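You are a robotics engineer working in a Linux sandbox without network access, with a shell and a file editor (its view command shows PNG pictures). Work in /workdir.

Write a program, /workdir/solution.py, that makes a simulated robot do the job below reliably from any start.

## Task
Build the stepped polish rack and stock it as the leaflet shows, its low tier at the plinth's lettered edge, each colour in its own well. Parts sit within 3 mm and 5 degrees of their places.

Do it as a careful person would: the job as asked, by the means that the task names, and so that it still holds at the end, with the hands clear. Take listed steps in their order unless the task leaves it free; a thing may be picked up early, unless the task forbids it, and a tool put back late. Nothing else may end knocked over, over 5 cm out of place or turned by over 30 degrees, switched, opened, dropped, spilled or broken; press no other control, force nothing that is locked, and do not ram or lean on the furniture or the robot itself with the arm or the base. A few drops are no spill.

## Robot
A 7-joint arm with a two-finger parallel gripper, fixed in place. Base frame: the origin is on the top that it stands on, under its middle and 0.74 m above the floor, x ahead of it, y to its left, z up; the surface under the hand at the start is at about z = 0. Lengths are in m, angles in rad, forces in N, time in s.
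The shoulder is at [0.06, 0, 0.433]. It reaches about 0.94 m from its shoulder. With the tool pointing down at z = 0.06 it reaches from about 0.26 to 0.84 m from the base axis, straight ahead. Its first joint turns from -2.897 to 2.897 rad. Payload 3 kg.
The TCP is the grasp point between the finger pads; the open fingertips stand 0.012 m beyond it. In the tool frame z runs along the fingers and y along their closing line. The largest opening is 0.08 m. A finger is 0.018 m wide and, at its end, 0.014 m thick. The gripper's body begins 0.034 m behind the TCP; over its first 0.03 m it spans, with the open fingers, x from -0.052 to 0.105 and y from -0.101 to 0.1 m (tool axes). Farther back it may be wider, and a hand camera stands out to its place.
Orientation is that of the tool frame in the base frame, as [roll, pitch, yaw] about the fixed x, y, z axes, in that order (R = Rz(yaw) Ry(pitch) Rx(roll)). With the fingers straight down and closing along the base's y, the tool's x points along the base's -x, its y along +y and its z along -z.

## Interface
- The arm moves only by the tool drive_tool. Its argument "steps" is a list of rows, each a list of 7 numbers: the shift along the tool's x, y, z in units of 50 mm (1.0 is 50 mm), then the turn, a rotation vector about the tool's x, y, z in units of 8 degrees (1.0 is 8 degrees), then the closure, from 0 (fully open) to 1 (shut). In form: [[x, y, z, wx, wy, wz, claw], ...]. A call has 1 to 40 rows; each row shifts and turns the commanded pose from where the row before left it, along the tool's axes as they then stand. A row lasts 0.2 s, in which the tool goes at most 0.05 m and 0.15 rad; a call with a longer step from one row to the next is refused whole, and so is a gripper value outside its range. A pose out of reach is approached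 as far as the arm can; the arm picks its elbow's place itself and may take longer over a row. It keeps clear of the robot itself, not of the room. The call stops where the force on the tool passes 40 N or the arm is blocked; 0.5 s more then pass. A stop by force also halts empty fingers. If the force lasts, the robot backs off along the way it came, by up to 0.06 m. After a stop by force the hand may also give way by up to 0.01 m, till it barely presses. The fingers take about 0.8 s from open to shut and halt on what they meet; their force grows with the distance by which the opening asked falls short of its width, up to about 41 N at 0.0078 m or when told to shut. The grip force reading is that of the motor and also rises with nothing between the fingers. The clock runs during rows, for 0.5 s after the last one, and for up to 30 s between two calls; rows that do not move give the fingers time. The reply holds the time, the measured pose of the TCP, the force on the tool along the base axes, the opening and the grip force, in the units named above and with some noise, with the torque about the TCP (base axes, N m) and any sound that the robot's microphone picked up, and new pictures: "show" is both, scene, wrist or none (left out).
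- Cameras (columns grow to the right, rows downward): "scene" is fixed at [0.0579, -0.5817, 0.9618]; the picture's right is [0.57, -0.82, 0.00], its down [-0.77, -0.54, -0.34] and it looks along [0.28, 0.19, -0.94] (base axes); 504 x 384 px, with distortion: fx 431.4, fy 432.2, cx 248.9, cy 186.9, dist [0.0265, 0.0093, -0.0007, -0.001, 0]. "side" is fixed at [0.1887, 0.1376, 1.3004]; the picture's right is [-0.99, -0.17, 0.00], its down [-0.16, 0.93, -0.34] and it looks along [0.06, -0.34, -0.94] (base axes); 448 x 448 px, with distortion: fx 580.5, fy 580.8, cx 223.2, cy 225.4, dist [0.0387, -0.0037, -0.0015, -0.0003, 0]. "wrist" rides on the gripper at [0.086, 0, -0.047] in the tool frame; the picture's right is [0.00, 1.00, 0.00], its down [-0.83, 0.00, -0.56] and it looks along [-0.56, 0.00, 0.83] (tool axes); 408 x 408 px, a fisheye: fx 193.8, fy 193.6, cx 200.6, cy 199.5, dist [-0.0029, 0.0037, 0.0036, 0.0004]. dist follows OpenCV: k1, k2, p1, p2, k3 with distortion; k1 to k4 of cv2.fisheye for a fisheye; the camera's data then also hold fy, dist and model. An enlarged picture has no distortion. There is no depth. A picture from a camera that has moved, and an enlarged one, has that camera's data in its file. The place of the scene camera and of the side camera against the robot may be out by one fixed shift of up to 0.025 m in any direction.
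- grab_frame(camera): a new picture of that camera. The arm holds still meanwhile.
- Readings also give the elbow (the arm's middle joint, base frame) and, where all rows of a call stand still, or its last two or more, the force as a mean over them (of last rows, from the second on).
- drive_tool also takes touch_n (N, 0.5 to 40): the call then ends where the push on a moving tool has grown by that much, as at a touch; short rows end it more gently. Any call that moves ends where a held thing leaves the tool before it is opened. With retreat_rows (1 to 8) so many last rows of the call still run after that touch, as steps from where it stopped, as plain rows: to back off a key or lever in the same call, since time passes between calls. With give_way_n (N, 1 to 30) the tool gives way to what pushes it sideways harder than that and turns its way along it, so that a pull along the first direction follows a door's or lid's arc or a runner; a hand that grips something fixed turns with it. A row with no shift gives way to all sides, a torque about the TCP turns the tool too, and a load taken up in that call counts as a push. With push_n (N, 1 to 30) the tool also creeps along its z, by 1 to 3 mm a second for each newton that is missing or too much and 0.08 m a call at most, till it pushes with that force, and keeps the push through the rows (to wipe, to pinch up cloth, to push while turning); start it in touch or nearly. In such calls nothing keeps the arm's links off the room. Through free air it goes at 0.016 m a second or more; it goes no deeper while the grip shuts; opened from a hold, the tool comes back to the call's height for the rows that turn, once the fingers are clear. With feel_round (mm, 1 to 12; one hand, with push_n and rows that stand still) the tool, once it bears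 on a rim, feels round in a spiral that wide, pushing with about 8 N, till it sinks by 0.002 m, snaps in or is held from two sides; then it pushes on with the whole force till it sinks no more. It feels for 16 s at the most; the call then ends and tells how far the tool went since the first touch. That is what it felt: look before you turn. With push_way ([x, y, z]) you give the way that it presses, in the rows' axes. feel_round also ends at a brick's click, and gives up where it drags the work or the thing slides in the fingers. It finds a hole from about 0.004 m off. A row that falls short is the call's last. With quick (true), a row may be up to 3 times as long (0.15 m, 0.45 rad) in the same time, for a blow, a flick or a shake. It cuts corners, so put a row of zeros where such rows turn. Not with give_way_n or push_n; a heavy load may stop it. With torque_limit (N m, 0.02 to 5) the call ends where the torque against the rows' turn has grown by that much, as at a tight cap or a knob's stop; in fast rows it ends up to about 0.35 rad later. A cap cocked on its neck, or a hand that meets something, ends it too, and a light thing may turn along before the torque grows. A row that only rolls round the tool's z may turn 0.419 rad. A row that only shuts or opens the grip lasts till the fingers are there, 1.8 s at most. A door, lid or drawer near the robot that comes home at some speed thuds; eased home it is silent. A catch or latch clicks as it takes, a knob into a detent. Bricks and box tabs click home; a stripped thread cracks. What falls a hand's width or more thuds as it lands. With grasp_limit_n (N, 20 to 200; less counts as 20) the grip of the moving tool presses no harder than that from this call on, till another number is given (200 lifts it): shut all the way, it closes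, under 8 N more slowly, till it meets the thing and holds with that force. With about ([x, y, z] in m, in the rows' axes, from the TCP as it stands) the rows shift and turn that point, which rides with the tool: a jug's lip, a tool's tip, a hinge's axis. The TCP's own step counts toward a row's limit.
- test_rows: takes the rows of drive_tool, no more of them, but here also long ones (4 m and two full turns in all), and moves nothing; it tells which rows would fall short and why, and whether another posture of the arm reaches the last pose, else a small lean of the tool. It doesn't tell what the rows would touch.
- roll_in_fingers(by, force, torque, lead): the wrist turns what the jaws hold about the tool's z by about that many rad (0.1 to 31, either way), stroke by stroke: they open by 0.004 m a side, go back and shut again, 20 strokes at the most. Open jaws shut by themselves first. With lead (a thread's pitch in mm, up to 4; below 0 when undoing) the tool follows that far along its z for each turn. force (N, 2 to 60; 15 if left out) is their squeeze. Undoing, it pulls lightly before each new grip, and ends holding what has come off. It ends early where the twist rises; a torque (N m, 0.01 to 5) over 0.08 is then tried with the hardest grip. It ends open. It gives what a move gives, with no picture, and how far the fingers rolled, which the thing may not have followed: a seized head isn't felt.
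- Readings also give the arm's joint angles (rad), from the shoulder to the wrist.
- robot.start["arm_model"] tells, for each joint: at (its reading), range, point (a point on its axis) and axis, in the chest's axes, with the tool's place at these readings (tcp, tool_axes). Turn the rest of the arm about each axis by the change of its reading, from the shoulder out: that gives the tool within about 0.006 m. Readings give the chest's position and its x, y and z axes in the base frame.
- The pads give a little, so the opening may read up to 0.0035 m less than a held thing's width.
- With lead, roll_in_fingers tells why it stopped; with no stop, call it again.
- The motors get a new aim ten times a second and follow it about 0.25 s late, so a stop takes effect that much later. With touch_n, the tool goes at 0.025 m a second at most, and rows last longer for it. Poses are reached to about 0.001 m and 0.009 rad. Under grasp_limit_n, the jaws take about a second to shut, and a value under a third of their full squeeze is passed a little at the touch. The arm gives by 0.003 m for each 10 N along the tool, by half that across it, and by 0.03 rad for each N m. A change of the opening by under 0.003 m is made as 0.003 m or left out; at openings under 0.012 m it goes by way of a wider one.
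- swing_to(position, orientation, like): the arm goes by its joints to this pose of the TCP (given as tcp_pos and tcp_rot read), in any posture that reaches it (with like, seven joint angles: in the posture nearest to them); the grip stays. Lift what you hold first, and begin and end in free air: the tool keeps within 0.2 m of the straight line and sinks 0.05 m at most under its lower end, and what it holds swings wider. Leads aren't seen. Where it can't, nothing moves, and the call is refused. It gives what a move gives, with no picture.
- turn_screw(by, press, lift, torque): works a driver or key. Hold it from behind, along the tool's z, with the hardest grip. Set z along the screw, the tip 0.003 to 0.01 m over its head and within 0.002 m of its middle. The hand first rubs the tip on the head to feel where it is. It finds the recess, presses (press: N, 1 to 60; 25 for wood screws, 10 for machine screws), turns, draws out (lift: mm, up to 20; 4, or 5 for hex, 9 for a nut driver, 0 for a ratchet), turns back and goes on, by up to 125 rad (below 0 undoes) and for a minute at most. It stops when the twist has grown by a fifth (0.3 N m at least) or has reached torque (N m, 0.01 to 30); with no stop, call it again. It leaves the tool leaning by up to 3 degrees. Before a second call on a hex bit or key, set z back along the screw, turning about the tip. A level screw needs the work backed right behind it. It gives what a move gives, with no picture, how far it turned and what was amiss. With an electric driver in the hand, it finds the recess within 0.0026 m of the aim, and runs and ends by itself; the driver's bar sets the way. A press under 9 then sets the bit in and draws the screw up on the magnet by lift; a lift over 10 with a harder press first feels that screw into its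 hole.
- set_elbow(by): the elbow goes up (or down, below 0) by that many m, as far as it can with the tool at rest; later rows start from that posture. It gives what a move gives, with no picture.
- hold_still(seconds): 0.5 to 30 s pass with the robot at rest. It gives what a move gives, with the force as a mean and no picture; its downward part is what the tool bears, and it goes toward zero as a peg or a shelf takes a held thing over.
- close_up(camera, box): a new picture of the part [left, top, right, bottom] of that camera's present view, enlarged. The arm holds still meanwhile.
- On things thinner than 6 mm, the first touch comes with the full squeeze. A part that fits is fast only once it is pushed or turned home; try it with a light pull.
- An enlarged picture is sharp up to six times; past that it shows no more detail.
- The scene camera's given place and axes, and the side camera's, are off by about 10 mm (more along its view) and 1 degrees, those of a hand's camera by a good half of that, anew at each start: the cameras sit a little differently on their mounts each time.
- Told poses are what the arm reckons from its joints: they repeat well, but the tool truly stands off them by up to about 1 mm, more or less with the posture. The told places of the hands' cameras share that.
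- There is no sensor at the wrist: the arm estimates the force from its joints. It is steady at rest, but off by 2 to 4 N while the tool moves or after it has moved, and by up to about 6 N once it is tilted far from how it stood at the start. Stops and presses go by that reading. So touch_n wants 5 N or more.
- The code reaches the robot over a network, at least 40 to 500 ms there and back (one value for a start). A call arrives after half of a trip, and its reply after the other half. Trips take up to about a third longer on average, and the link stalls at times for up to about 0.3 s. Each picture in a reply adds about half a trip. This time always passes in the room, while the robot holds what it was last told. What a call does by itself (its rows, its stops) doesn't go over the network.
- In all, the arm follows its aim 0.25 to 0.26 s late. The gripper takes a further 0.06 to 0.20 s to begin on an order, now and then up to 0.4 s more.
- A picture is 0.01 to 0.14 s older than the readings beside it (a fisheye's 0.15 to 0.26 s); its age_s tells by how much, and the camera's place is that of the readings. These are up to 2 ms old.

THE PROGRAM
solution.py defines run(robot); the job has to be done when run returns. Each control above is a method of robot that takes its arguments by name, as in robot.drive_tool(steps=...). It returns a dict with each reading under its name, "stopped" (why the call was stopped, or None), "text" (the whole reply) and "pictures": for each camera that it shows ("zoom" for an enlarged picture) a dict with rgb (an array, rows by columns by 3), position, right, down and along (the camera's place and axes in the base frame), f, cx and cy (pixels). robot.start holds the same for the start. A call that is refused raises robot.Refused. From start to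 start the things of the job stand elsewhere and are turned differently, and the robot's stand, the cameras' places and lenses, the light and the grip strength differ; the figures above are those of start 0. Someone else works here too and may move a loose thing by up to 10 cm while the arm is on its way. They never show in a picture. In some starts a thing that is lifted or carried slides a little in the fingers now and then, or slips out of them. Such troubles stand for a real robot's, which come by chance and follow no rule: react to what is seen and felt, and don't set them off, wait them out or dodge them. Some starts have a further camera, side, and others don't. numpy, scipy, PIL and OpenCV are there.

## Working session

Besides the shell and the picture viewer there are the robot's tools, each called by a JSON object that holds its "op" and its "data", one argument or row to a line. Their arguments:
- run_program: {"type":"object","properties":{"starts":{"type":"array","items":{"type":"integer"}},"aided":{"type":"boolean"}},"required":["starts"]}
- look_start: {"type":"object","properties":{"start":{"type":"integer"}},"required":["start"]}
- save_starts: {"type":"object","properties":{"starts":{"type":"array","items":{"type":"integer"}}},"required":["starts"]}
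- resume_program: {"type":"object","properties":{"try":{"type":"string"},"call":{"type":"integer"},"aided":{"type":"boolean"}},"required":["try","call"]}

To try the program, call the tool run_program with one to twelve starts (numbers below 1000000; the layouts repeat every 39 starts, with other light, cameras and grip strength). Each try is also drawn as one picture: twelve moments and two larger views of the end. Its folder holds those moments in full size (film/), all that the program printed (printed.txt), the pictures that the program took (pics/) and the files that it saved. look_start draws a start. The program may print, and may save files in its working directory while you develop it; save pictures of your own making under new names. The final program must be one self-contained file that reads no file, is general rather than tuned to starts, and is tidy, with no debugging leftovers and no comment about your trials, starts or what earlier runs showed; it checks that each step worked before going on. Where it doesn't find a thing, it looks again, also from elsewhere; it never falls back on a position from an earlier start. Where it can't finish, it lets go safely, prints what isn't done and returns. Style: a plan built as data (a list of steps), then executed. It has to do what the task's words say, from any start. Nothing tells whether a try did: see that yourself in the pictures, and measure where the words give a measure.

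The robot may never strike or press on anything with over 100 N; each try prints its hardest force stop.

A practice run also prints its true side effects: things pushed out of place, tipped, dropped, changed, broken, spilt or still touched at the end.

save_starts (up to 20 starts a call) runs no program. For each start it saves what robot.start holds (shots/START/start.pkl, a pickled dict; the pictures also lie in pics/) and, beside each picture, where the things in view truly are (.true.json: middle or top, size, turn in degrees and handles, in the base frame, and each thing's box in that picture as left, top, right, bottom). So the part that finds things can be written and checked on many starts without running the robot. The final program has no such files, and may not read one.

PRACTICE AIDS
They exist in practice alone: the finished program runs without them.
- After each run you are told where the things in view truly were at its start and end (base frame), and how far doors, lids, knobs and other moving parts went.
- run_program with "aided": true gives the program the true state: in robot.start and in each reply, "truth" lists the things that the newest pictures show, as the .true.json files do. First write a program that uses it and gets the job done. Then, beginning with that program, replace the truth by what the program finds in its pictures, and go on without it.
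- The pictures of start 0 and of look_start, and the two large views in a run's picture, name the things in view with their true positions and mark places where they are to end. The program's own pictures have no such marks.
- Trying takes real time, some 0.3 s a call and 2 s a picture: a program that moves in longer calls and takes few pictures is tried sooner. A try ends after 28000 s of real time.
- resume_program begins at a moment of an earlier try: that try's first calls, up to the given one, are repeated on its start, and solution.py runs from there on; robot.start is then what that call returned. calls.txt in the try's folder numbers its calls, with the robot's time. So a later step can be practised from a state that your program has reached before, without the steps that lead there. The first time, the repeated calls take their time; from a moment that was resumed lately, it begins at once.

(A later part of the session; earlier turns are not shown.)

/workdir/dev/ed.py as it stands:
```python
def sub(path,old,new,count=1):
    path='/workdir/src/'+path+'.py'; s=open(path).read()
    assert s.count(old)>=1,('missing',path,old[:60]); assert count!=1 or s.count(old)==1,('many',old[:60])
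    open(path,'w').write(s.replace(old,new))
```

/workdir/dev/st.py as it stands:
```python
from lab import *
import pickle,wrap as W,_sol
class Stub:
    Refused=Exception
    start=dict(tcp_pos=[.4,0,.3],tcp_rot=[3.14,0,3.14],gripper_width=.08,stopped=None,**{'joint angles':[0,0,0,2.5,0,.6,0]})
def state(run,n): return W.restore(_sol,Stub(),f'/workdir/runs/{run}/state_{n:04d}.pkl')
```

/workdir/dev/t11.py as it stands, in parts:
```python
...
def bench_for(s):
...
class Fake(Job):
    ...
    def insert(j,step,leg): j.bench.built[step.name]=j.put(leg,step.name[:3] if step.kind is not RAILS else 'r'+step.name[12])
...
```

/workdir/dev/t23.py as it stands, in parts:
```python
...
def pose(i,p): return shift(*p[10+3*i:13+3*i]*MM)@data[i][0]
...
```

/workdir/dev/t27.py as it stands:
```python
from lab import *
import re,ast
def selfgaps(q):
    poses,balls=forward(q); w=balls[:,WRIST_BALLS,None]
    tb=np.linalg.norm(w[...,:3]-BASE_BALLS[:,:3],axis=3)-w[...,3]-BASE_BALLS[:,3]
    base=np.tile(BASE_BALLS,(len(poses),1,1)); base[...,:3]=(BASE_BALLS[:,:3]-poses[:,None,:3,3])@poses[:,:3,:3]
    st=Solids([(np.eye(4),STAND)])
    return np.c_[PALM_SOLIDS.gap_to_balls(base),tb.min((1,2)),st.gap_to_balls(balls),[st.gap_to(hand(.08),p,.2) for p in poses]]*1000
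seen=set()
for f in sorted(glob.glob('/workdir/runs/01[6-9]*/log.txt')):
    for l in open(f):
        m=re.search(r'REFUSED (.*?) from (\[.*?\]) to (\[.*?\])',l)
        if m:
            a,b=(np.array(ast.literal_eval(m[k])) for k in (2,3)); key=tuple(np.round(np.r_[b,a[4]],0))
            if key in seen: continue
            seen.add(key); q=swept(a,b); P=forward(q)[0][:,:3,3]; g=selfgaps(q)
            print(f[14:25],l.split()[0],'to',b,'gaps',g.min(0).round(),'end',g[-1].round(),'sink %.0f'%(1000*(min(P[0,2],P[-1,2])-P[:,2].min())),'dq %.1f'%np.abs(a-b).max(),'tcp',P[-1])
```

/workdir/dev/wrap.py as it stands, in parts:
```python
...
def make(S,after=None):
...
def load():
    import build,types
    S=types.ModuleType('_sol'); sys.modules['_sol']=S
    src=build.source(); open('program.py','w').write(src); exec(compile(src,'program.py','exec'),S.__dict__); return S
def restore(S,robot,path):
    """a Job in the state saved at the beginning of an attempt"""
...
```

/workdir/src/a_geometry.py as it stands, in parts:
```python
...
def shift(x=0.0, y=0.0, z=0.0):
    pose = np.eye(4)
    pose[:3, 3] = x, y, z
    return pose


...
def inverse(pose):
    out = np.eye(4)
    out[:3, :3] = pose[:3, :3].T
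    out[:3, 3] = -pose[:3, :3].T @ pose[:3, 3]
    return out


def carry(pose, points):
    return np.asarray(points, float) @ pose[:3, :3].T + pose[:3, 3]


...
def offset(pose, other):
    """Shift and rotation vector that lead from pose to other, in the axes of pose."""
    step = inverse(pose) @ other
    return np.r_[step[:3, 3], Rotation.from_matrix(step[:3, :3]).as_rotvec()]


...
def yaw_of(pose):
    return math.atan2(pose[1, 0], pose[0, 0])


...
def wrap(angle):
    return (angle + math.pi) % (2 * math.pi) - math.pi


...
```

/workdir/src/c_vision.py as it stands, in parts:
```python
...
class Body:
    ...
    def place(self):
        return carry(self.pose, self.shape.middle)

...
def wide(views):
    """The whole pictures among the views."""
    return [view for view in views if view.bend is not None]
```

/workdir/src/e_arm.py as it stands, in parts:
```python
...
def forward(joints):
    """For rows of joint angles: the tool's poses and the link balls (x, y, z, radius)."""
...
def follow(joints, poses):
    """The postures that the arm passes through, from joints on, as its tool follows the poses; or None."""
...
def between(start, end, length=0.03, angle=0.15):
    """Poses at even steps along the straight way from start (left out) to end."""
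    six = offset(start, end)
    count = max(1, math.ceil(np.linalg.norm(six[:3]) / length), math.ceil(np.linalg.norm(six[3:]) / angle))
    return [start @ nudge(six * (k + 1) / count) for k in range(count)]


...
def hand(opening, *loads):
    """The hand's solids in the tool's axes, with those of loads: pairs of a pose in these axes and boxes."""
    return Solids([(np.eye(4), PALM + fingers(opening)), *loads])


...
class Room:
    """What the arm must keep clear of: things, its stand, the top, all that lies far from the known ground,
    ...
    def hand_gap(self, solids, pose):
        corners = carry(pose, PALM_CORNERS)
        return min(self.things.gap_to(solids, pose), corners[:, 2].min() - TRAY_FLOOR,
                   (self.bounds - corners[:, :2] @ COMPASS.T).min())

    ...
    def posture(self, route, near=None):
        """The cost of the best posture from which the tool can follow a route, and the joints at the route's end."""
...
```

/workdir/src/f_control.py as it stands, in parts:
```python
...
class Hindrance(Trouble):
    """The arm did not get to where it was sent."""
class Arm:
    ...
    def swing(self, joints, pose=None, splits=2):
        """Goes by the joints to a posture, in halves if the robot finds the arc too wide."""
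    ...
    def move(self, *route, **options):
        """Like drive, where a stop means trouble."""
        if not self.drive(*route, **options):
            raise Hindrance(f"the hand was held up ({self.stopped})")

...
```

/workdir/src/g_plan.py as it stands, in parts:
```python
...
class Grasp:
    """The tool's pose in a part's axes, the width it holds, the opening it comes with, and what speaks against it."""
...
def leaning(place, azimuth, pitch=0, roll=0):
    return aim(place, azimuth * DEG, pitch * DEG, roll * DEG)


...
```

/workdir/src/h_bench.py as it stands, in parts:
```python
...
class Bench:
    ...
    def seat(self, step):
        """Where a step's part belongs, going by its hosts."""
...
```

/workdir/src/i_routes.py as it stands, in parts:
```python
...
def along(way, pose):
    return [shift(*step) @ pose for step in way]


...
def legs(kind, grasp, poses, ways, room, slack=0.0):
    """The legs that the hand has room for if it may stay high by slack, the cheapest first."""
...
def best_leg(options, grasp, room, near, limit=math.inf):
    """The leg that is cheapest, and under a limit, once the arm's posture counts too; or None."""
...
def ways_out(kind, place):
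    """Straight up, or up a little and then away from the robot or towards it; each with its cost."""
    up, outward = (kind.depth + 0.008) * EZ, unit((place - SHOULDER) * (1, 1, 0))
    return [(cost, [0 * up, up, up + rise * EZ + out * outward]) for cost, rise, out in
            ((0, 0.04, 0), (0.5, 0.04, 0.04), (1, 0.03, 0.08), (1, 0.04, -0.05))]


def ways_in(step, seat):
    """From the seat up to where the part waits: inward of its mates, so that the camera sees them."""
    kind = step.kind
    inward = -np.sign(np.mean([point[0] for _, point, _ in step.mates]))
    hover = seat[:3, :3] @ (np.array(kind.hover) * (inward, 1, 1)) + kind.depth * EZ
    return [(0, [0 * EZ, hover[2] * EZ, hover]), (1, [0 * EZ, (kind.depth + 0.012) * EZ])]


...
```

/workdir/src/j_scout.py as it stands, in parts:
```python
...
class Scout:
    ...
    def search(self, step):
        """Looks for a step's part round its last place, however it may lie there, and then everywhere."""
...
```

```bash
cd /workdir/dev; cat > t31.py <<'EOF'
from t11 import *
import _sol
for s in map(int,sys.argv[1:]):
    B=bench_for(s)
    B.loose=[b for b in B.loose if b.shape not in (SIDE,TIER)]
    for st in PLAN[:5]: B.built[st.name]=Body(st.kind.shape,B.seat(st))
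    lf=[b for b in B.loose if b.shape is LEAFLET][0]
    r=max([b for b in B.loose if b.shape is RAIL],key=lambda b:carry(inverse(lf.pose),b.place)[1])
    B.loose=[b for b in B.loose if b.shape is not RAIL or b is r]
    room=B.room(r); out=[]
    for x,pitch in ((0,0),(0,12),(30,0),(-30,0),(-45,0),(45,0),(-45,12),(45,12)):
      for reach in (4,7.5):
        g=Grasp(leaning((x * MM, 0, BAR_HEIGHT), 0, pitch) @ shift(z=-reach * MM), 2 * BAR_RADIUS, 0.014,0)
        out.append('%d/%d/%d:'%(x,pitch,reach)+','.join('%.1f'%(1000*room.hand_gap(hand(.014),r.pose@t@g.pose)) for t in RAILS.twins))
    print(s,'rail',r.place*1000,round(yaw_of(r.pose)/DEG),' '.join(out))
EOF
OMP_NUM_THREADS=1 python3 t31.py 0 3 4 7 21 28 30 34 6 10 29; grep -h "take.*rail" ../runs/01[56]*/log.txt | cut -c1-200; ls ../runs | tail
```

```text
0 rail [ 450.   -580.     26.45] -90 0/0/4:1.0,1.0 0/0/7:2.8,2.8 0/12/4:-2.1,-2.1 0/12/7:-0.4,-0.4 30/0/4:1.0,1.0 30/0/7:2.8,2.8 -30/0/4:1.0,1.0 -30/0/7:2.8,2.8 -45/0/4:1.0,1.0 -45/0/7:2.8,2.8 45/0/4:1.0,1.0 45/0/7:2.8,2.8 -45/12/4:-2.1,-2.1 -45/12/7:-0.4,-0.4 45/12/4:-2.1,-2.1 45/12/7:-0.4,-0.4
3 rail [ 453.   -481.     26.45] -88 0/0/4:-2.3,-2.3 0/0/7:-0.5,-0.5 0/12/4:-3.6,-5.7 0/12/7:-1.9,-4.1 30/0/4:-3.2,-1.4 30/0/7:-1.4,0.4 -30/0/4:-1.4,-3.2 -30/0/7:0.4,-1.4 -45/0/4:-0.9,-3.6 -45/0/7:0.8,-1.9 45/0/4:-3.6,-0.9 45/0/7:-1.9,0.8 -45/12/4:-2.3,-7.1 -45/12/7:-0.5,-5.4 45/12/4:-5.0,-4.4 45/12/7:-3.3,-2.7
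4 rail [ 457.   -492.     26.45] -91 0/0/4:-5.4,-5.4 0/0/7:-3.6,-3.6 0/12/4:-8.7,-7.7 0/12/7:-7.0,-5.9 30/0/4:-4.9,-5.8 30/0/7:-3.2,-4.1 -30/0/4:-5.8,-4.9 -30/0/7:-4.1,-3.2 -45/0/4:-6.1,-4.7 -45/0/7:-4.3,-3.0 45/0/4:-4.7,-6.1 45/0/7:-3.0,-4.3 -45/12/4:-9.4,-7.0 -45/12/7:-7.7,-5.3 45/12/4:-8.0,-8.4 45/12/7:-6.3,-6.6
7 rail [ 454.   -532.     26.45] -88 0/0/4:-3.1,-3.1 0/0/7:-1.4,-1.4 0/12/4:-4.5,-6.6 0/12/7:-2.8,-4.9 30/0/4:-4.1,-2.2 30/0/7:-2.3,-0.5 -30/0/4:-2.2,-4.1 -30/0/7:-0.5,-2.3 -45/0/4:-1.8,-4.5 -45/0/7:-0.0,-2.8 45/0/4:-4.5,-1.8 45/0/7:-2.8,-0.0 -45/12/4:-3.1,-8.0 -45/12/7:-1.4,-6.3 45/12/4:-5.9,-5.2 45/12/7:-4.1,-3.6
21 rail [516.   120.    26.45] -45 0/0/4:-7.4,-7.4 0/0/7:-5.6,-5.6 0/12/4:-10.6,-10.6 0/12/7:-8.9,-8.9 30/0/4:-7.4,-7.4 30/0/7:-5.6,-5.6 -30/0/4:-7.4,-7.4 -30/0/7:-5.6,-5.6 -45/0/4:-7.4,-7.4 -45/0/7:-5.6,-5.6 45/0/4:-7.4,-7.4 45/0/7:-5.6,-5.6 -45/12/4:-10.6,-10.6 -45/12/7:-8.9,-8.9 45/12/4:-10.6,-10.6 45/12/7:-8.9,-8.9
28 rail [515.   113.    26.45] -42 0/0/4:-3.6,-3.6 0/0/7:-1.8,-1.8 0/12/4:-4.0,-7.1 0/12/7:-2.2,-5.5 30/0/4:-4.9,-2.2 30/0/7:-3.2,-0.4 -30/0/4:-2.2,-4.9 -30/0/7:-0.4,-3.2 -45/0/4:-1.5,-5.6 -45/0/7:0.2,-3.8 45/0/4:-5.6,-1.5 45/0/7:-3.8,0.2 -45/12/4:-2.0,-9.2 -45/12/7:-0.2,-7.5 45/12/4:-6.0,-5.1 45/12/7:-4.3,-3.4
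30 rail [516.   120.    26.45] -45 0/0/4:-7.4,-7.4 0/0/7:-5.6,-5.6 0/12/4:-10.6,-10.6 0/12/7:-8.9,-8.9 30/0/4:-7.4,-7.4 30/0/7:-5.6,-5.6 -30/0/4:-7.4,-7.4 -30/0/7:-5.6,-5.6 -45/0/4:-7.4,-7.4 -45/0/7:-5.6,-5.6 45/0/4:-7.4,-7.4 45/0/7:-5.6,-5.6 -45/12/4:-10.6,-10.6 -45/12/7:-8.9,-8.9 45/12/4:-10.6,-10.6 45/12/7:-8.9,-8.9
34 rail [ 454.   -548.     26.45] -91 0/0/4:-2.8,-2.8 0/0/7:-1.0,-1.0 0/12/4:-6.1,-5.1 0/12/7:-4.4,-3.3 30/0/4:-2.3,-3.3 30/0/7:-0.6,-1.5 -30/0/4:-3.3,-2.3 -30/0/7:-1.5,-0.6 -45/0/4:-3.5,-2.1 -45/0/7:-1.7,-0.4 45/0/4:-2.1,-3.5 45/0/7:-0.4,-1.7 -45/12/4:-6.8,-4.4 -45/12/7:-5.1,-2.7 45/12/4:-5.4,-5.8 45/12/7:-3.7,-4.0
6 rail [ 452.   -269.     26.45] -88 0/0/4:-1.4,-1.4 0/0/7:0.3,0.3 0/12/4:-2.8,-4.9 0/12/7:-1.0,-3.2 30/0/4:-2.3,-0.5 30/0/7:-0.6,1.2 -30/0/4:-0.5,-2.3 -30/0/7:1.2,-0.6 -45/0/4:-0.1,-2.8 -45/0/7:1.7,-1.0 45/0/4:-2.8,-0.1 45/0/7:-1.0,1.7 -45/12/4:-1.4,-6.2 -45/12/7:0.3,-4.5 45/12/4:-4.1,-3.5 45/12/7:-2.4,-1.8
10 rail [502.   118.    26.45] -41 0/0/4:1.0,1.0 0/0/7:2.8,2.8 0/12/4:1.5,-2.7 0/12/7:3.3,-1.0 30/0/4:-0.8,2.9 30/0/7:1.0,4.6 -30/0/4:2.9,-0.8 -30/0/7:4.6,1.0 -45/0/4:3.8,-1.7 -45/0/7:5.5,0.1 45/0/4:-1.7,3.8 45/0/7:0.1,5.5 -45/12/4:4.2,-5.4 -45/12/7:6.0,-3.7 45/12/4:-1.2,0.0 45/12/7:0.6,1.7
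29 rail [ 450.   -380.     26.45] -90 0/0/4:1.0,1.0 0/0/7:2.8,2.8 0/12/4:-2.1,-2.1 0/12/7:-0.4,-0.4 30/0/4:1.0,1.0 30/0/7:2.8,2.8 -30/0/4:1.0,1.0 -30/0/7:2.8,2.8 -45/0/4:1.0,1.0 -45/0/7:2.8,2.8 45/0/4:1.0,1.0 45/0/7:2.8,2.8 -45/12/4:-2.1,-2.1 -45/12/7:-0.4,-0.4 45/12/4:-2.1,-2.1 45/12/7:-0.4,-0.4
  take #6 t=397 rail  [ 381.43 -581.38   26.56] w 5 tool z [ 0. -0. -1.] at [ 0.  0. 42.] cost 0.4 0.2 [-1.08  0.83  0.01  1.7  -0.01  0.61 -2.65]
  take #31 t=427 rail  [ 416.75 -581.66   26.53] w 5 tool z [ 0. -0. -1.] at [ 0.  0. 42.] cost 0.4 0.2 [-1.04  0.88  0.02  1.61 -0.02  0.65 -2.6 ]
  take #155 t=276 rail  [456.59  65.78  27.01] w 5 tool z [ 0. -0. -1.] at [ 0.  0. 42.] cost 0.4 3.8 [ 0.12  0.4   0.02  2.66 -0.09  0.09 -2.19]
  take #195 t=333 rail  [479.79  92.01  27.02] w 5 tool z [ 0.21 -0.   -0.98] at [-15.83   0.    38.41] cost 0.9 0.7 [0.16 0.46 0.03 2.44 0.4  0.4  0.51]
  take #221 t=368 rail  [501.64 117.52  26.42] w 5 tool z [ 0. -0. -1.] at [-45.   0.  42.] cost 3.0 0.3 [ 0.17  0.44  0.12  2.55 -0.32  0.16 -1.82]
  take #160 t=326 rail  [ 377.9  -380.85   26.21] w 5 tool z [ 0. -0. -1.] at [ 0.  0. 42.] cost 0.7 2.9 [-0.7   0.53 -0.14  2.35  0.26  0.27  0.52]
  take #186 t=360 rail  [ 415.79 -386.43   26.57] w 5 tool z [ 0. -0. -1.] at [ 0.  0. 42.] cost 0.4 0.3 [-0.85  0.57  0.02  2.26 -0.04  0.32 -2.39]
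  take #210 t=391 rail  [ 450.58 -380.33   26.49] w 5 tool z [ 0. -0. -1.] at [-45.   0.  42.] cost 3.3 0.3 [-0.68  0.55 -0.02  2.3   0.04  0.3  -2.33]
  take #276 t=470 rail  [ 379.66 -378.61   25.84] w 5 tool z [ 0.21 -0.   -0.98] at [-15.83   0.    38.41] cost 0.7 0.3 [-0.49  0.55 -0.3   2.48 -0.01 -0.01 -2.29]
010_start0
011_start0
012_start0
013_start0
014_start0
015_start0
016_start10
016_start29
016_start6
017_start10
```

```bash
cd /workdir; grep -A8 "^def rail_grasps" runs/016_start29/program.py; cd dev; python3 - <<'EOF'
from st import *
import glob
for run in ('015_start0','016_start6','016_start10','016_start29'):
    fs=sorted(glob.glob(f'/workdir/runs/{run}/state_*.pkl'))
    for f in fs[:2]:
        j=W.restore(_sol,Stub(),f)
        print(run,[(b.pose[:3,3]*1000,round(yaw_of(b.pose)/DEG,1)) for b in j.bench.loose if b.shape is LEAFLET], [b.place[:2]*1000 for b in j.bench.loose if b.shape is RAIL])
EOF
```

```text
def rail_grasps():
    by_bar = [Grasp(leaning((x * MM, 0, BAR_HEIGHT), 0, pitch) @ shift(z=-reach * MM), 2 * BAR_RADIUS, 0.014,
                    (x / 40) ** 2 + (pitch / 15) ** 2 + reach / 8)
              for x in range(-45, 46, 15) for pitch in (0, 12, -12) for reach in (0, 4, 7.5)]
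    return by_bar + [Grasp(raising(RAIL.falls[0], (x, 0, 0.023), -EZ, pitch, 0.2 * MM), 2 * BAR_RADIUS, 0.016, cost)
                     for x in (-LEG_X, LEG_X) for pitch, cost in ((-33, 4), (45, 6))]


def bottle_grasps():Traceback (most recent call last):
  File "<stdin>", line 6, in <module>
NameError: name '_sol' is not defined
```

{"op": "look_start", "data": {
  "start": 21
}}

```text
clock: 0.0
tcp_pos: [0.4998, -0.0015, 0.3275]
tcp_rot: [3.141, 0.0, 3.141]
force: [0.0, 0.0, 0.0]
ft_torque: [0.0, 0.0, 0.0]
gripper_width: 0.08
gripper_force: 0.1
joint angles: [-0.017, -0.168, 0.014, 2.555, 0.003, 0.752, -0.005]
elbow: [0.0891, 0.0011, 0.758]
chest position: [0.0, 0.0001, 0.433]
chest axes: [[1.0, 0.0, 0.0], [0.0, 1.0, 0.0], [0.0, 0.0, 1.0]]
pictures: runs/018_start21/pics/000_scene.png, runs/018_start21/pics/000_wrist.png, runs/018_start21/pics/000_side.png
```

```bash
cd /workdir/dev; sed -i 's/^import pickle,wrap as W,_sol/import pickle,wrap as W,_sol/' st.py; python3 - <<'EOF'
from st import *
import glob,_sol
for run in ('015_start0','016_start6','016_start10','016_start29'):
    fs=sorted(glob.glob(f'/workdir/runs/{run}/state_*.pkl'))
    for f in fs[:2]:
        j=W.restore(_sol,Stub(),f)
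        print(run,[(b.pose[:3,3]*1000,round(yaw_of(b.pose)/DEG,1)) for b in j.bench.loose if b.shape is LEAFLET], [b.place[:2]*1000 for b in j.bench.loose if b.shape is RAIL])
EOF
```

```text
015_start0 [(array([ 503.9 , -487.93,    6.54]), -89.4)] [array([ 381.43, -581.38]), array([ 416.75, -581.66]), array([ 451.81, -569.29])]
015_start0 [(array([ 503.9 , -487.93,    6.54]), -89.4)] [array([ 381.43, -581.38]), array([ 416.75, -581.66]), array([ 451.81, -569.29])]
016_start6 [] []
016_start6 [(array([ 504.55, -180.29,    7.69]), -89.4)] [array([ 454.42, -265.12]), array([ 385.37, -269.01]), array([ 421.11, -262.21])]
016_start10 [] []
016_start10 [(array([497.42, 198.19,   6.62]), -45.0)] [array([501.64, 117.52]), array([456.59,  65.78]), array([479.79,  92.01])]
016_start29 [] []
016_start29 [(array([ 506.17, -282.44,    7.4 ]), -90.8)] [array([ 377.9 , -380.85]), array([ 415.79, -386.43]), array([ 450.58, -380.33])]
```

View /workdir/runs/018_start21/pics/000_scene.png

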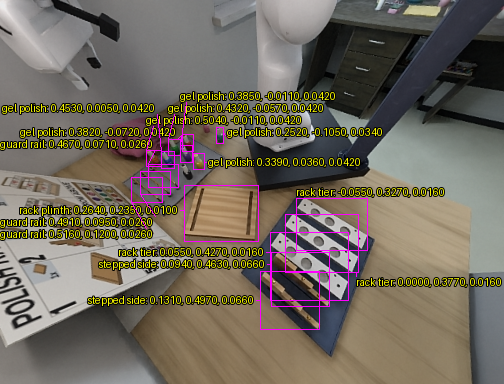

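```bash
cd /workdir/dev; python3 - <<'EOF'
from ed import sub
sub('g_plan','''    by_bar = [Grasp(leaning((x * MM, 0, BAR_HEIGHT), 0, pitch) @ shift(z=-reach * MM), 2 * BAR_RADIUS, 0.014,
                    (x / 15) ** 2 + (pitch / 8) ** 2 + reach / 8)
              for x in range(-30, 46, 15) for pitch in (0, 12, -12) for reach in (0, 4, 7.5)]''','''    by_bar = [Grasp(leaning((x * MM, 0, BAR_HEIGHT), 0, pitch, roll) @ shift(z=-reach * MM), 2 * BAR_RADIUS, 0.014,
                    (x / 15) ** 2 + (pitch / 8) ** 2 + (roll / 6) ** 2 + reach / 8)
              for x in range(-30, 46, 15) for pitch in (0, 12, -12) for roll in (0, 5, -5, 10, -10) for reach in (0, 4, 7.5)]''')
EOF
cat > ../solution.py <<'EOF'
import sys; sys.path.insert(0,'/workdir/dev')
import wrap,pickle,numpy as np
def run(robot):
    S=wrap.load()
    def after(r):
        arm=S.Arm(r); out=[]
        def rows(a,poses): 
            P=[a]+poses; return [(S.offset(p,q)/np.repeat([0.05,8*S.DEG],3)).tolist()+[0.0] for p,q in zip(P,P[1:])]
        room=S.Room([],[np.array([.4,0,0])],[])
        for az in (0,45,90,135,180,-135,-90,-45):
            home=S.aim((.42,0,.3),az*S.DEG)
            q=room.posture([home],arm.joints)[1]
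            if q is None: continue
            try: arm.swing(q,home)
            except S.Trouble as e: say(az,e); continue
            for z in (.08,.14,.2,.27):
              for pitch in (0,20,-20):
                poses=[S.aim((x,0,z),az*S.DEG,pitch*S.DEG) for x in np.arange(.38,.18,-.005)][:40]
                rep=r.test_rows(steps=rows(arm.goal,poses))
                out.append((az,z,pitch,arm.joints.copy(),arm.goal.copy(),poses,rep['text']))
                if len(out)<3: say(rep['text'],list(rep))
        pickle.dump(out,open('probe.pkl','wb'))
    run,say=wrap.make(S,after); run(robot)
EOF
(OMP_NUM_THREADS=1 python3 t11.py 3 4 7 21 28 30 34 6 0 10 29 > /tmp/t11.txt 2>&1 &)
```

```text
(no output)
```

{"op": "run_program", "data": {
  "starts": [6]
}}

```text
start 6: the program ran to its end; ended at 33 s after 104 calls; force stops 0; side effects: none; picture: runs/019_start6/film.png
truly, at the start (base frame, m): rack plinth middle [0.305, -0.004, 0.01], turned -94.0 degrees; stepped side middle [0.39, 0.255, 0.066], turned 175.0 degrees; stepped side middle [0.44, 0.25, 0.066], turned 175.0 degrees; rack tier middle [0.189, 0.273, 0.016], turned -95.0 degrees; guard rail middle [0.382, -0.272, 0.026], turned -88.0 degrees; gel polish middle [0.124, -0.25, 0.034], turned -135.0 degrees; gel polish middle [0.347, -0.329, 0.042], turned -39.0 degrees; gel polish middle [0.258, -0.228, 0.042], turned -160.0 degrees; rack tier middle [0.263, 0.266, 0.016], turned -95.0 degrees; guard rail middle [0.417, -0.271, 0.026], turned -88.0 degrees; gel polish middle [0.27, -0.342, 0.042], turned -88.0 degrees; gel polish middle [0.194, -0.25, 0.042], turned -134.0 degrees; gel polish middle [0.326, -0.274, 0.042], turned -88.0 degrees; rack tier middle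 [0.337, 0.26, 0.016], turned -95.0 degrees; guard rail middle [0.452, -0.269, 0.026], turned -88.0 degrees; gel polish middle [0.255, -0.303, 0.042], turned 92.0 degrees
truly, at the end (base frame, m): rack plinth middle [0.305, -0.004, 0.01], turned -94.0 degrees; stepped side middle [0.39, 0.255, 0.066], turned 175.0 degrees; stepped side middle [0.44, 0.25, 0.066], turned 175.0 degrees; rack tier middle [0.189, 0.273, 0.016], turned -95.0 degrees; guard rail middle [0.382, -0.272, 0.026], turned -88.0 degrees; gel polish middle [0.124, -0.25, 0.034], turned -135.0 degrees; gel polish middle [0.347, -0.329, 0.042], turned -39.0 degrees; gel polish middle [0.258, -0.228, 0.042], turned -160.0 degrees; rack tier middle [0.263, 0.266, 0.016], turned -95.0 degrees; guard rail middle [0.417, -0.271, 0.026], turned -88.0 degrees; gel polish middle [0.27, -0.342, 0.042], turned -88.0 degrees; gel polish middle [0.194, -0.25, 0.042], turned -134.0 degrees; gel polish middle [0.326, -0.274, 0.042], turned -88.0 degrees; rack tier middle [0.337, 0.26, 0.016], turned -95.0 degrees; guard rail middle [0.452, -0.269, 0.026], turned -88.0 degrees; gel polish middle [0.255, -0.303, 0.042], turned 92.0 degrees
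```

```bash
cd /workdir; cut -c1-900 runs/019_start6/log.txt | head -20; cat /tmp/t11.txt
```

```text
would fall short: row 35, 36, 37, 38, 39, 40 (row 35: the arm would meet the robot's body; short by 0.004 m and 0.0 rad; no clear posture reaches the last pose from here; it does with the tool turned by [0.0, 0.524, 0.0] rad about the base axes) ['stopped', 'text', 'would fall short', 'pictures']
would fall short: row 1, 2, 3, 4, 5, 6, 7, 8, 9, 10, 11, 12, 13, 14, 15, 16, 17, 18, 19, 20, 21, 22, 23, 24, 25, 26, 27, 28, 29, 30, 31, 32, 33, 34, 35, 36, 37, 38, 39, 40 (row 1: joint 6 at its end (1 is at the shoulder); short by 0.037 m and 0.052 rad; no clear posture reaches the last pose from here) ['stopped', 'text', 'would fall short', 'pictures']
real 110 s, cpu 1, rss 95 MB, clock 32, calls 104
3 16s R:4.4+4.1+0.8/w67,20°/13,10/25,9p
4 14s top:4.1+1.2+3.0/w67,8°/14,23/24,21 rm:1.5+2.6+0.2/w4,0°/1,9/43,26 rt:1.6+2.8+0.7/w4,5°/1,18/34,34
7 13s top:4.1+2.5+1.2/w67,8°/9,23/16,16p
21 20s rig:0.0+1.3+3.6/w10,0°/50,1/19,13 rt:2.8+1.0+1.3/w4,10°/5,8/29,28
28 20s 
30 16s top:1.1+2.1+2.8/w47,12°/3,22/37,22 rt:1.6+2.2+2.8/w4,5°/2,17/29,26
34 14s top:4.1+1.7+1.6/w67,8°/13,23/13p,13pp
```

```bash
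cd /workdir/dev; cat > t32.py <<'EOF'
from t27b import *
import pickle,re
for az,z,pitch,q,goal,poses,text in pickle.load(open('/workdir/runs/019_start6/probe.pkl','rb')):
    m=re.search(r'\(row (\d+): (.*?); short by ([\d.]+)',text)
    if not m: print(az,z,pitch,text[:60]); continue
    k=int(m[1])-1
    if k==0: continue
    P=between(goal,poses[0])+poses[1:k+1]; f=follow(q,P)
    print(az,z,pitch,'x %.0f'%(poses[k][0,3]*1000+float(m[3])*1000),m[2][:40], None if f is None else (selfgaps(f[-1:])[0].round(),f[-1]))
EOF
sed -n '1,8p' t27.py > t27b.py; python3 t32.py; cat /tmp/t11.txt | tail -4
```

```text
0 0.08 0 x 214 the arm would meet the robot's body None
0 0.08 -20 x 211 the arm would meet the robot's body None
0 0.14 0 x 213 the arm would meet the robot's body None
0 0.14 -20 x 258 joint 4, 7 at its end (1 is at the shoul None
0 0.2 0 x 340 the arm would meet the robot's body (array([155.,  -7.,  76., 149.]), array([ 0.92, -0.42, -1.26,  3.03, -1.04,  0.46, -2.46]))
0 0.2 -20 x 268 the arm would meet the robot's body (array([103.,  -6.,  76., 120.]), array([ 1.  , -0.8 , -1.41,  3.03, -1.01,  1.08, -2.46]))
0 0.27 0 x 330 the arm would meet the robot's body (array([121., -14.,  77., 196.]), array([ 0.85, -1.08, -1.17,  3.04, -1.12,  1.12, -2.4 ]))
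0 0.27 -20 x 244 the arm would meet the robot's body (array([ 72.,  -7.,  76., 179.]), array([ 0.97, -1.56, -1.32,  3.03, -1.05,  1.81, -2.25]))
45 0.08 0 x 234 the arm would meet the robot's body (array([19., 11., 72., 13.]), array([ 2.23, -0.51, -2.72,  2.89, -2.4 ,  0.3 , -2.04]))
45 0.08 -20 x 245 the arm would meet the robot's body (array([47., 10., 93., 27.]), array([ 2.29, -0.49, -2.55,  2.91, -1.58,  0.57, -2.59]))
45 0.14 0 x 227 the arm would meet the robot's body (array([ 19.,  -0., 129.,  28.]), array([ 2.35, -0.15, -2.83,  3.03, -2.23,  0.06, -2.18]))
45 0.14 -20 x 278 joint 4 at its end (1 is at the shoulder (array([ 85.,  12., 117.,  79.]), array([-0.21,  0.06,  0.19,  3.03, -0.74,  0.39, -3.22]))
45 0.2 0 x 339 the arm would meet the robot's body (array([120.,  -6.,  76., 132.]), array([ 0.89, -0.38, -1.21,  3.04, -0.99,  0.43, -3.28]))
45 0.2 -20 x 280 the arm would meet the robot's body (array([ 86., -11.,  77., 118.]), array([ 1.12, -0.68, -1.3 ,  3.03, -1.1 ,  1.06, -3.01]))
45 0.27 0 x 329 the arm would meet the robot's body (array([ 86., -14.,  76., 158.]), array([ 0.88, -1.14, -1.2 ,  3.03, -1.16,  1.18, -3.16]))
45 0.27 -20 x 261 the arm would meet the robot's body (array([ 56., -13.,  78., 171.]), array([ 1.16, -1.49, -1.25,  3.03, -1.15,  1.87, -2.86]))
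90 0.08 0 x 259 the arm would meet the robot's body None
90 0.08 20 x 258 the arm would meet the robot's body (array([21., 72., 68.,  9.]), array([ 0.09,  0.39, -0.05,  2.89,  1.94,  0.4 , -0.36]))
90 0.08 -20 x 258 the arm would meet the robot's body None
90 0.14 0 x 267 joint 4, 6 at its end (1 is at the shoul None
90 0.14 20 x 274 joint 4 at its end (1 is at the shoulder None
90 0.14 -20 x 273 joint 4 at its end (1 is at the shoulder None
90 0.2 0 x 316 joint 4 at its end (1 is at the shoulder None
90 0.2 20 x 306 joint 4 at its end (1 is at the shoulder None
90 0.2 -20 x 306 joint 4 at its end (1 is at the shoulder None
90 0.27 0 x 312 joint 2, 4 at its end (1 is at the shoul None
90 0.27 20 x 300 joint 2, 4 at its end (1 is at the shoul None
90 0.27 -20 x 308 joint 2, 4 at its end (1 is at the shoul None
135 0.08 0 x 227 the arm would meet the robot's body None
135 0.08 20 x 215 the arm would meet the robot's body (array([23., 65., 87., 12.]), array([-0.48,  0.49,  0.54,  2.96,  1.49,  0.01, -0.67]))
135 0.08 -20 x 268 the arm would meet the robot's body None
135 0.14 0 x 218 the arm would meet the robot's body None
135 0.14 20 x 242 joint 4 at its end (1 is at the shoulder None
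135 0.14 -20 x 265 the arm would meet the robot's body None
135 0.2 0 x 316 joint 4 at its end (1 is at the shoulder None
135 0.2 20 x 258 joint 4 at its end (1 is at the shoulder None
135 0.2 -20 x 301 the arm would meet the robot's body None
135 0.27 0 x 312 joint 2, 4 at its end (1 is at the shoul None
135 0.27 20 x 245 joint 2, 4 at its end (1 is at the shoul None
135 0.27 -20 x 361 joint 2, 4 at its end (1 is at the shoul None
180 0.08 0 x 274 joint 4, 6 at its end (1 is at the shoul None
180 0.08 20 x 240 the arm would meet the robot's body (array([ 27.,  44., 100.,  50.]), array([ 0.12,  0.39,  0.05,  3.03,  0.49,  0.08, -0.34]))
180 0.08 -20 x 267 the arm would meet the robot's body (array([ 2., -0., 76., -7.]), array([ 1.69, -0.69, -2.41,  2.97, -2.85,  0.64,  1.99]))
180 0.14 0 x 267 joint 4, 6 at its end (1 is at the shoul None
180 0.14 20 x 229 joint 4 at its end (1 is at the shoulder None
180 0.14 -20 x 305 the arm would meet the robot's body None
180 0.2 0 x 316 joint 4 at its end (1 is at the shoulder None
180 0.2 20 x 241 joint 2, 4 at its end (1 is at the shoul None
180 0.2 -20 x 268 the arm would meet the robot's body None
180 0.27 0 x 312 joint 2, 4 at its end (1 is at the shoul None
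180 0.27 20 x 232 joint 2, 4 at its end (1 is at the shoul None
180 0.27 -20 x 380 joint 4 at its end (1 is at the shoulder (array([113.,  58.,  88., 175.]), array([ 2.04,  0.31, -2.34,  2.8 , -2.13, -0.38,  1.93]))
-135 0.08 0 x 226 the arm would meet the robot's body None
-135 0.08 20 x 207 the arm would meet the robot's body (array([ 16., -14.,  77.,   2.]), array([ 0.81,  0.61, -0.76,  3.01, -1.31, -0.19,  0.58]))
-135 0.08 -20 x 256 the arm would meet the robot's body (array([ 8., 25., 78.,  7.]), array([ 0.42,  0.4 , -0.33,  2.96,  2.49,  0.58, -3.18]))
-135 0.14 0 x 225 the arm would meet the robot's body None
-135 0.14 20 x 242 joint 4 at its end (1 is at the shoulder None
-135 0.14 -20 x 246 the arm would meet the robot's body (array([  4.,  -2., 106.,  44.]), array([-1.22,  0.15,  1.13,  3.03,  2.5 ,  0.22, -3.38]))
-135 0.2 0 x 316 joint 4 at its end (1 is at the shoulder None
-135 0.2 20 x 259 joint 2, 4 at its end (1 is at the shoul None
-135 0.2 -20 x 301 the arm would meet the robot's body None
-135 0.27 0 x 312 joint 2, 4 at its end (1 is at the shoul None
-135 0.27 20 x 254 joint 2, 4 at its end (1 is at the shoul (array([ 46., -16.,  78., 169.]), array([ 1.17, -1.59, -1.28,  3.03, -1.18,  1.95,  0.31]))
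-135 0.27 -20 x 361 joint 4 at its end (1 is at the shoulder None
-90 0.08 0 x 274 joint 4, 6 at its end (1 is at the shoul None
-90 0.08 20 x 263 the arm would meet the robot's body (array([ 21.,  26., 102.,   9.]), array([ 0.01,  0.39, -0.03,  2.88, -1.95,  0.36,  0.38]))
-90 0.08 -20 x 259 the arm would meet the robot's body (array([ 21.,  89., 100.,   9.]), array([ 0.12,  0.39, -0.08,  2.89,  1.94,  0.41, -3.49]))
-90 0.14 0 x 267 joint 4, 6 at its end (1 is at the shoul None
-90 0.14 20 x 275 joint 4 at its end (1 is at the shoulder None
-90 0.14 -20 x 274 joint 4 at its end (1 is at the shoulder None
-90 0.2 0 x 316 joint 4 at its end (1 is at the shoulder None
-90 0.2 20 x 306 joint 4 at its end (1 is at the shoulder None
-90 0.2 -20 x 306 joint 4 at its end (1 is at the shoulder None
-90 0.27 0 x 312 joint 2, 4 at its end (1 is at the shoul None
-90 0.27 20 x 308 joint 2, 4 at its end (1 is at the shoul (array([ 52., -23.,  78., 156.]), array([ 1.18, -1.3 , -1.19,  3.04, -1.33,  1.65, -0.48]))
-90 0.27 -20 x 300 joint 2, 4 at its end (1 is at the shoul None
-45 0.08 0 x 217 the arm would meet the robot's body None
-45 0.08 20 x 252 the arm would meet the robot's body (array([ 4., 21., 72.,  5.]), array([-0.24,  0.38,  0.21,  2.96, -2.52,  0.55,  0.14]))
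-45 0.08 -20 x 194 joint 4, 7 at its end (1 is at the shoul None
-45 0.14 0 x 267 joint 4, 6 at its end (1 is at the shoul None
-45 0.14 20 x 258 joint 4 at its end (1 is at the shoulder (array([19.,  9., 83., 60.]), array([ 0.52,  0.07, -0.56,  3.03, -2.37,  0.29, -0.03]))
-45 0.14 -20 x 242 joint 4 at its end (1 is at the shoulder None
-45 0.2 0 x 316 joint 4 at its end (1 is at the shoulder None
-45 0.2 20 x 301 the arm would meet the robot's body None
-45 0.2 -20 x 258 joint 4 at its end (1 is at the shoulder None
-45 0.27 0 x 312 joint 2, 4 at its end (1 is at the shoul None
-45 0.27 20 x 361 joint 2, 4 at its end (1 is at the shoul None
-45 0.27 -20 x 245 joint 2, 4 at its end (1 is at the shoul None
21 20s rig:0.0+1.3+3.6/w10,0°/50,1/19,13 rt:2.8+1.0+1.3/w4,10°/5,8/29,28
28 20s 
30 16s top:1.1+2.1+2.8/w47,12°/3,22/37,22 rt:1.6+2.2+2.8/w4,5°/2,17/29,26
34 14s top:4.1+1.7+1.6/w67,8°/13,23/13p,13pp
```

```bash
cd /workdir/dev; sleep 30; cat /tmp/t11.txt | tail -4; python3 t27.py; grep -m3 REFUSED ../runs/016_start6/log.txt | cut -c1-400
```

```text
30 16s top:1.1+2.1+2.8/w47,12°/3,22/37,22 rt:1.6+2.2+2.8/w4,5°/2,17/29,26
34 14s top:4.1+1.7+1.6/w67,8°/13,23/13p,13pp
6 75s low:4.0+0.3+1.5/w67,0°/28,14/29,17pp rail of the low tier:FAIL green bottle:FAIL
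0 14s R:4.2+1.9+0.7/w67,15°/9,18/13,13p
016_start10 #308 to [ 1.52 -0.1  -0.7   2.8   2.81 -0.25 -2.74] gaps [ 62.  48.  76. 100.] end [ 62.  48.  87. 105.] sink 0 dq 2.8 tcp [0.25 0.16 0.22]
016_start10 #309 to [ 1.52 -0.1  -0.7   2.8   2.81 -0.25 -2.74] gaps [ 62.  48.  76. 100.] end [ 62.  48.  87. 105.] sink 0 dq 1.4 tcp [0.25 0.16 0.22]
016_start29 #35 to [-0.73  0.12  0.82  2.7   1.93 -0.26  1.62] gaps [201. 132.  79. 178.] end [205. 132. 132. 200.] sink 0 dq 1.4 tcp [ 0.41 -0.08  0.22]
016_start29 #142 to [ 0.78  0.12 -0.63  2.84 -1.21 -0.15 -0.24] gaps [56. 31. 77. 30.] end [167.  37.  77. 171.] sink 0 dq 0.9 tcp [0.39 0.15 0.19]
016_start29 #408 to [-1.25  0.53  0.    2.04  0.77  1.14 -2.58] gaps [79. 85. 69. 43.] end [362. 306. 104. 200.] sink 0 dq 2.6 tcp [ 0.32 -0.45  0.19]
016_start6/ #11 to [ 0.54  0.12  0.12  3.01  2.32 -0.02 -1.31] gaps [18. 12. 83. 41.] end [18. 12. 83. 41.] sink 0 dq 1.6 tcp [0.21 0.04 0.15]
016_start6/ #12 to [ 0.54  0.12  0.12  3.01  2.32 -0.02 -1.31] gaps [18. 12. 83. 41.] end [18. 12. 83. 41.] sink 0 dq 0.8 tcp [0.21 0.04 0.15]
016_start6/ #37 to [ 0.77  0.26 -0.17  2.94  2.51  0.07 -1.56] gaps [13. 20. 78. 36.] end [13. 20. 78. 36.] sink 1 dq 2.5 tcp [0.21 0.04 0.12]
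016_start6/ #38 to [ 0.77  0.26 -0.17  2.94  2.51  0.07 -1.56] gaps [13. 20. 78. 36.] end [13. 20. 78. 36.] sink 1 dq 1.3 tcp [0.21 0.04 0.12]
016_start6/ #39 to [ 0.77  0.26 -0.17  2.94  2.51  0.07 -1.56] gaps [13. 20. 78. 36.] end [13. 20. 78. 36.] sink 1 dq 0.6 tcp [0.21 0.04 0.12]
   #11 swing_to REFUSED it found no way there; nothing moved from [-0.686, -0.201, 0.213, 2.988, 0.737, 0.565, -0.946] to [0.538, 0.116, 0.121, 3.012, 2.32, -0.02, -1.313]
   #12 swing_to REFUSED it found no way there; nothing moved from [-0.115, -0.044, 0.216, 3.0, 1.543, 0.269, -1.136] to [0.538, 0.116, 0.121, 3.012, 2.32, -0.02, -1.313]
   #13 swing_to REFUSED it found no way there; nothing moved from [0.026, 0.038, 0.349, 3.002, 1.948, 0.119, -1.244] to [0.538, 0.116, 0.121, 3.012, 2.32, -0.02, -1.313]
```

```bash
cd /workdir/dev; python3 - <<'EOF'
from ed import sub
sub('e_arm','0.68, 0.34, 0.018','0.68, 0.34, 0.01')
sub('f_control','''        """Goes by the joints to a posture, in halves if the robot finds the arc too wide."""''','''        """Goes by the joints to a posture: in halves if the robot finds no way there, and at last by rows."""''')
sub('f_control','''        except self.robot.Refused as refusal:
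            if not splits:
                raise Hindrance(f"the arm refused to swing ({refusal})") from refusal
            self.swing((self.joints + joints) / 2, None, splits - 1)
            self.swing(joints, pose, splits - 1)
''','''        except self.robot.Refused:
            if splits:
                self.swing((self.joints + joints) / 2, None, splits - 1)
                self.swing(joints, pose, splits - 1)
            else:
                self.move(*forward(np.linspace(self.joints, joints, 8)[1:-1])[0], pose)
''')
EOF
OMP_NUM_THREADS=1 python3 t11.py 6;  tail -2 /tmp/t11.txt
```

```text
6 73s lef:0.2+2.1+0.2/w10,10°/3,14/32,29 rig:0.2+0.5+0.4/w10,10°/50,50/43,32 low:4.0+0.3+1.5/w67,0°/28,14/29,10p mid:0.4+1.9+1.5/w47,0°/4,17/10p,14 top:1.1+0.6+2.0/w47,12°/29,22/27,15 rl:9.9+0.4+7.2/w4,0°/11,-2/14,6p rm:0.7+1.3+1.2/w4,5°/5,10/6p,5p rt:0.7+1.6+2.0/w4,5°/4,11/19p,15 red:0.0+1.0+1.4/w15,0°/12,9/28,14ppp ora:0.0+1.0+2.9/w15,0°/22,5/21,14pp yel:0.0+0.5+2.8/w15,0°/18,5/15,13 green bottle:FAIL tea:0.1+0.1+2.2/w15,10°/22,5/34,30 blu:0.1+0.5+1.9/w15,10°/18,5/35,29 pur:0.1+0.5+0.4/w15,10°/33,12/31,31
10 26s low:4.1+0.3+3.0/w67,8°/33,10/38,7p rl:1.6+0.3+1.4/w4,5°/8,5/31,9p
29 16s top:4.1+4.1+6.7/w67,8°/1,23/14,9pp
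```

```bash
cd /workdir/dev; cat > t33.py <<'EOF'
from t11 import *
from t27b import selfgaps
s=int(sys.argv[1]); name=sys.argv[2]
B=bench_for(s); step=[p for p in PLAN if p.name==name][0]
for st in PLAN[:PLAN.index(step)]:
    B.built[st.name]=Body(st.kind.shape,B.seat(st),st.colour); B.loose.remove([b for b in B.loose if (b.shape,b.colour)==st.sort][0])
kind=step.kind; seat=B.seat(step); part=[b for b in B.loose if (b.shape,b.colour)==step.sort][0]; room=B.room(part)
print(part.place,seat[:3,3])
for g in kind.grasps[:int(sys.argv[3])]:
    L=legs(kind,g,[seat@t for t in kind.twins],ways_in(step,seat),room)
    T=legs(kind,g,[part.pose@t for t in kind.twins],ways_out(kind,part.place),room)
    res=[(round(yaw_of(l.pose@g.pose)/DEG),len(l.way),round(l.cost,1),round(room.posture(along(l.way,l.pose@g.pose))[0],1)) for l in L]
    t=best_leg(T,g,room,None)
    print(g.pose[:3,2],g.rough,'take',len(T),t and round(t.cost,1),'put',len(L),[r for r in res if r[3]<99])
EOF
OMP_NUM_THREADS=1 python3 t33.py 6 "green bottle" 5
```

```text
[ 0.26 -0.23  0.04] [0.31 0.04 0.08]
[ 0. -0. -1.] False take 24 0.3 put 12 [(-4, 3, 0.2, 2.0), (176, 3, 0.2, 4.5), (-4, 2, 1.2, 1.6), (176, 2, 1.2, 3.3), (-169, 3, 1.4, 4.4), (-19, 3, 1.4, 2.0), (11, 3, 1.4, 1.9), (161, 3, 1.4, 4.4), (-169, 2, 2.4, 3.8), (-19, 2, 2.4, 1.6), (11, 2, 2.4, 1.6), (161, 2, 2.4, 3.6)]
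[ 0.26 -0.   -0.97] False take 24 0.0 put 11 [(-4, 3, 0.2, 1.2), (176, 3, 0.2, 1.4), (-4, 2, 1.2, 1.2), (176, 2, 1.2, 1.1), (11, 3, 1.4, 1.6), (161, 3, 1.4, 1.8), (-19, 3, 1.4, 1.0), (-169, 3, 1.9, 1.1), (11, 2, 2.4, 1.5), (161, 2, 2.4, 1.3), (-19, 2, 2.4, 0.9)]
[-0.17 -0.   -0.98] False take 24 0.0 put 12 [(-4, 3, 0.2, 4.0), (176, 3, 0.2, 1.1), (-4, 2, 1.2, 2.9), (176, 2, 1.2, 1.1), (11, 3, 1.4, 4.4), (161, 3, 1.4, 1.1), (-169, 3, 1.4, 1.0), (-19, 3, 1.4, 3.8), (11, 2, 2.4, 2.9), (161, 2, 2.4, 1.1), (-169, 2, 2.4, 1.0), (-19, 2, 2.4, 3.0)]
[ 0.5  -0.   -0.87] False take 24 0.0 put 7 [(176, 3, 0.7, 0.0), (-19, 3, 1.4, 4.1), (-19, 2, 2.4, 2.4)]
[-0.42 -0.   -0.91] True take 20 0.1 put 8 [(176, 3, 0.2, 6.6), (-4, 3, 0.2, 0.0), (176, 2, 1.2, 4.8), (161, 3, 1.4, 1.9), (-169, 2, 2.4, 7.3), (161, 2, 2.4, 1.3), (-19, 3, 3.0, 0.0)]
```

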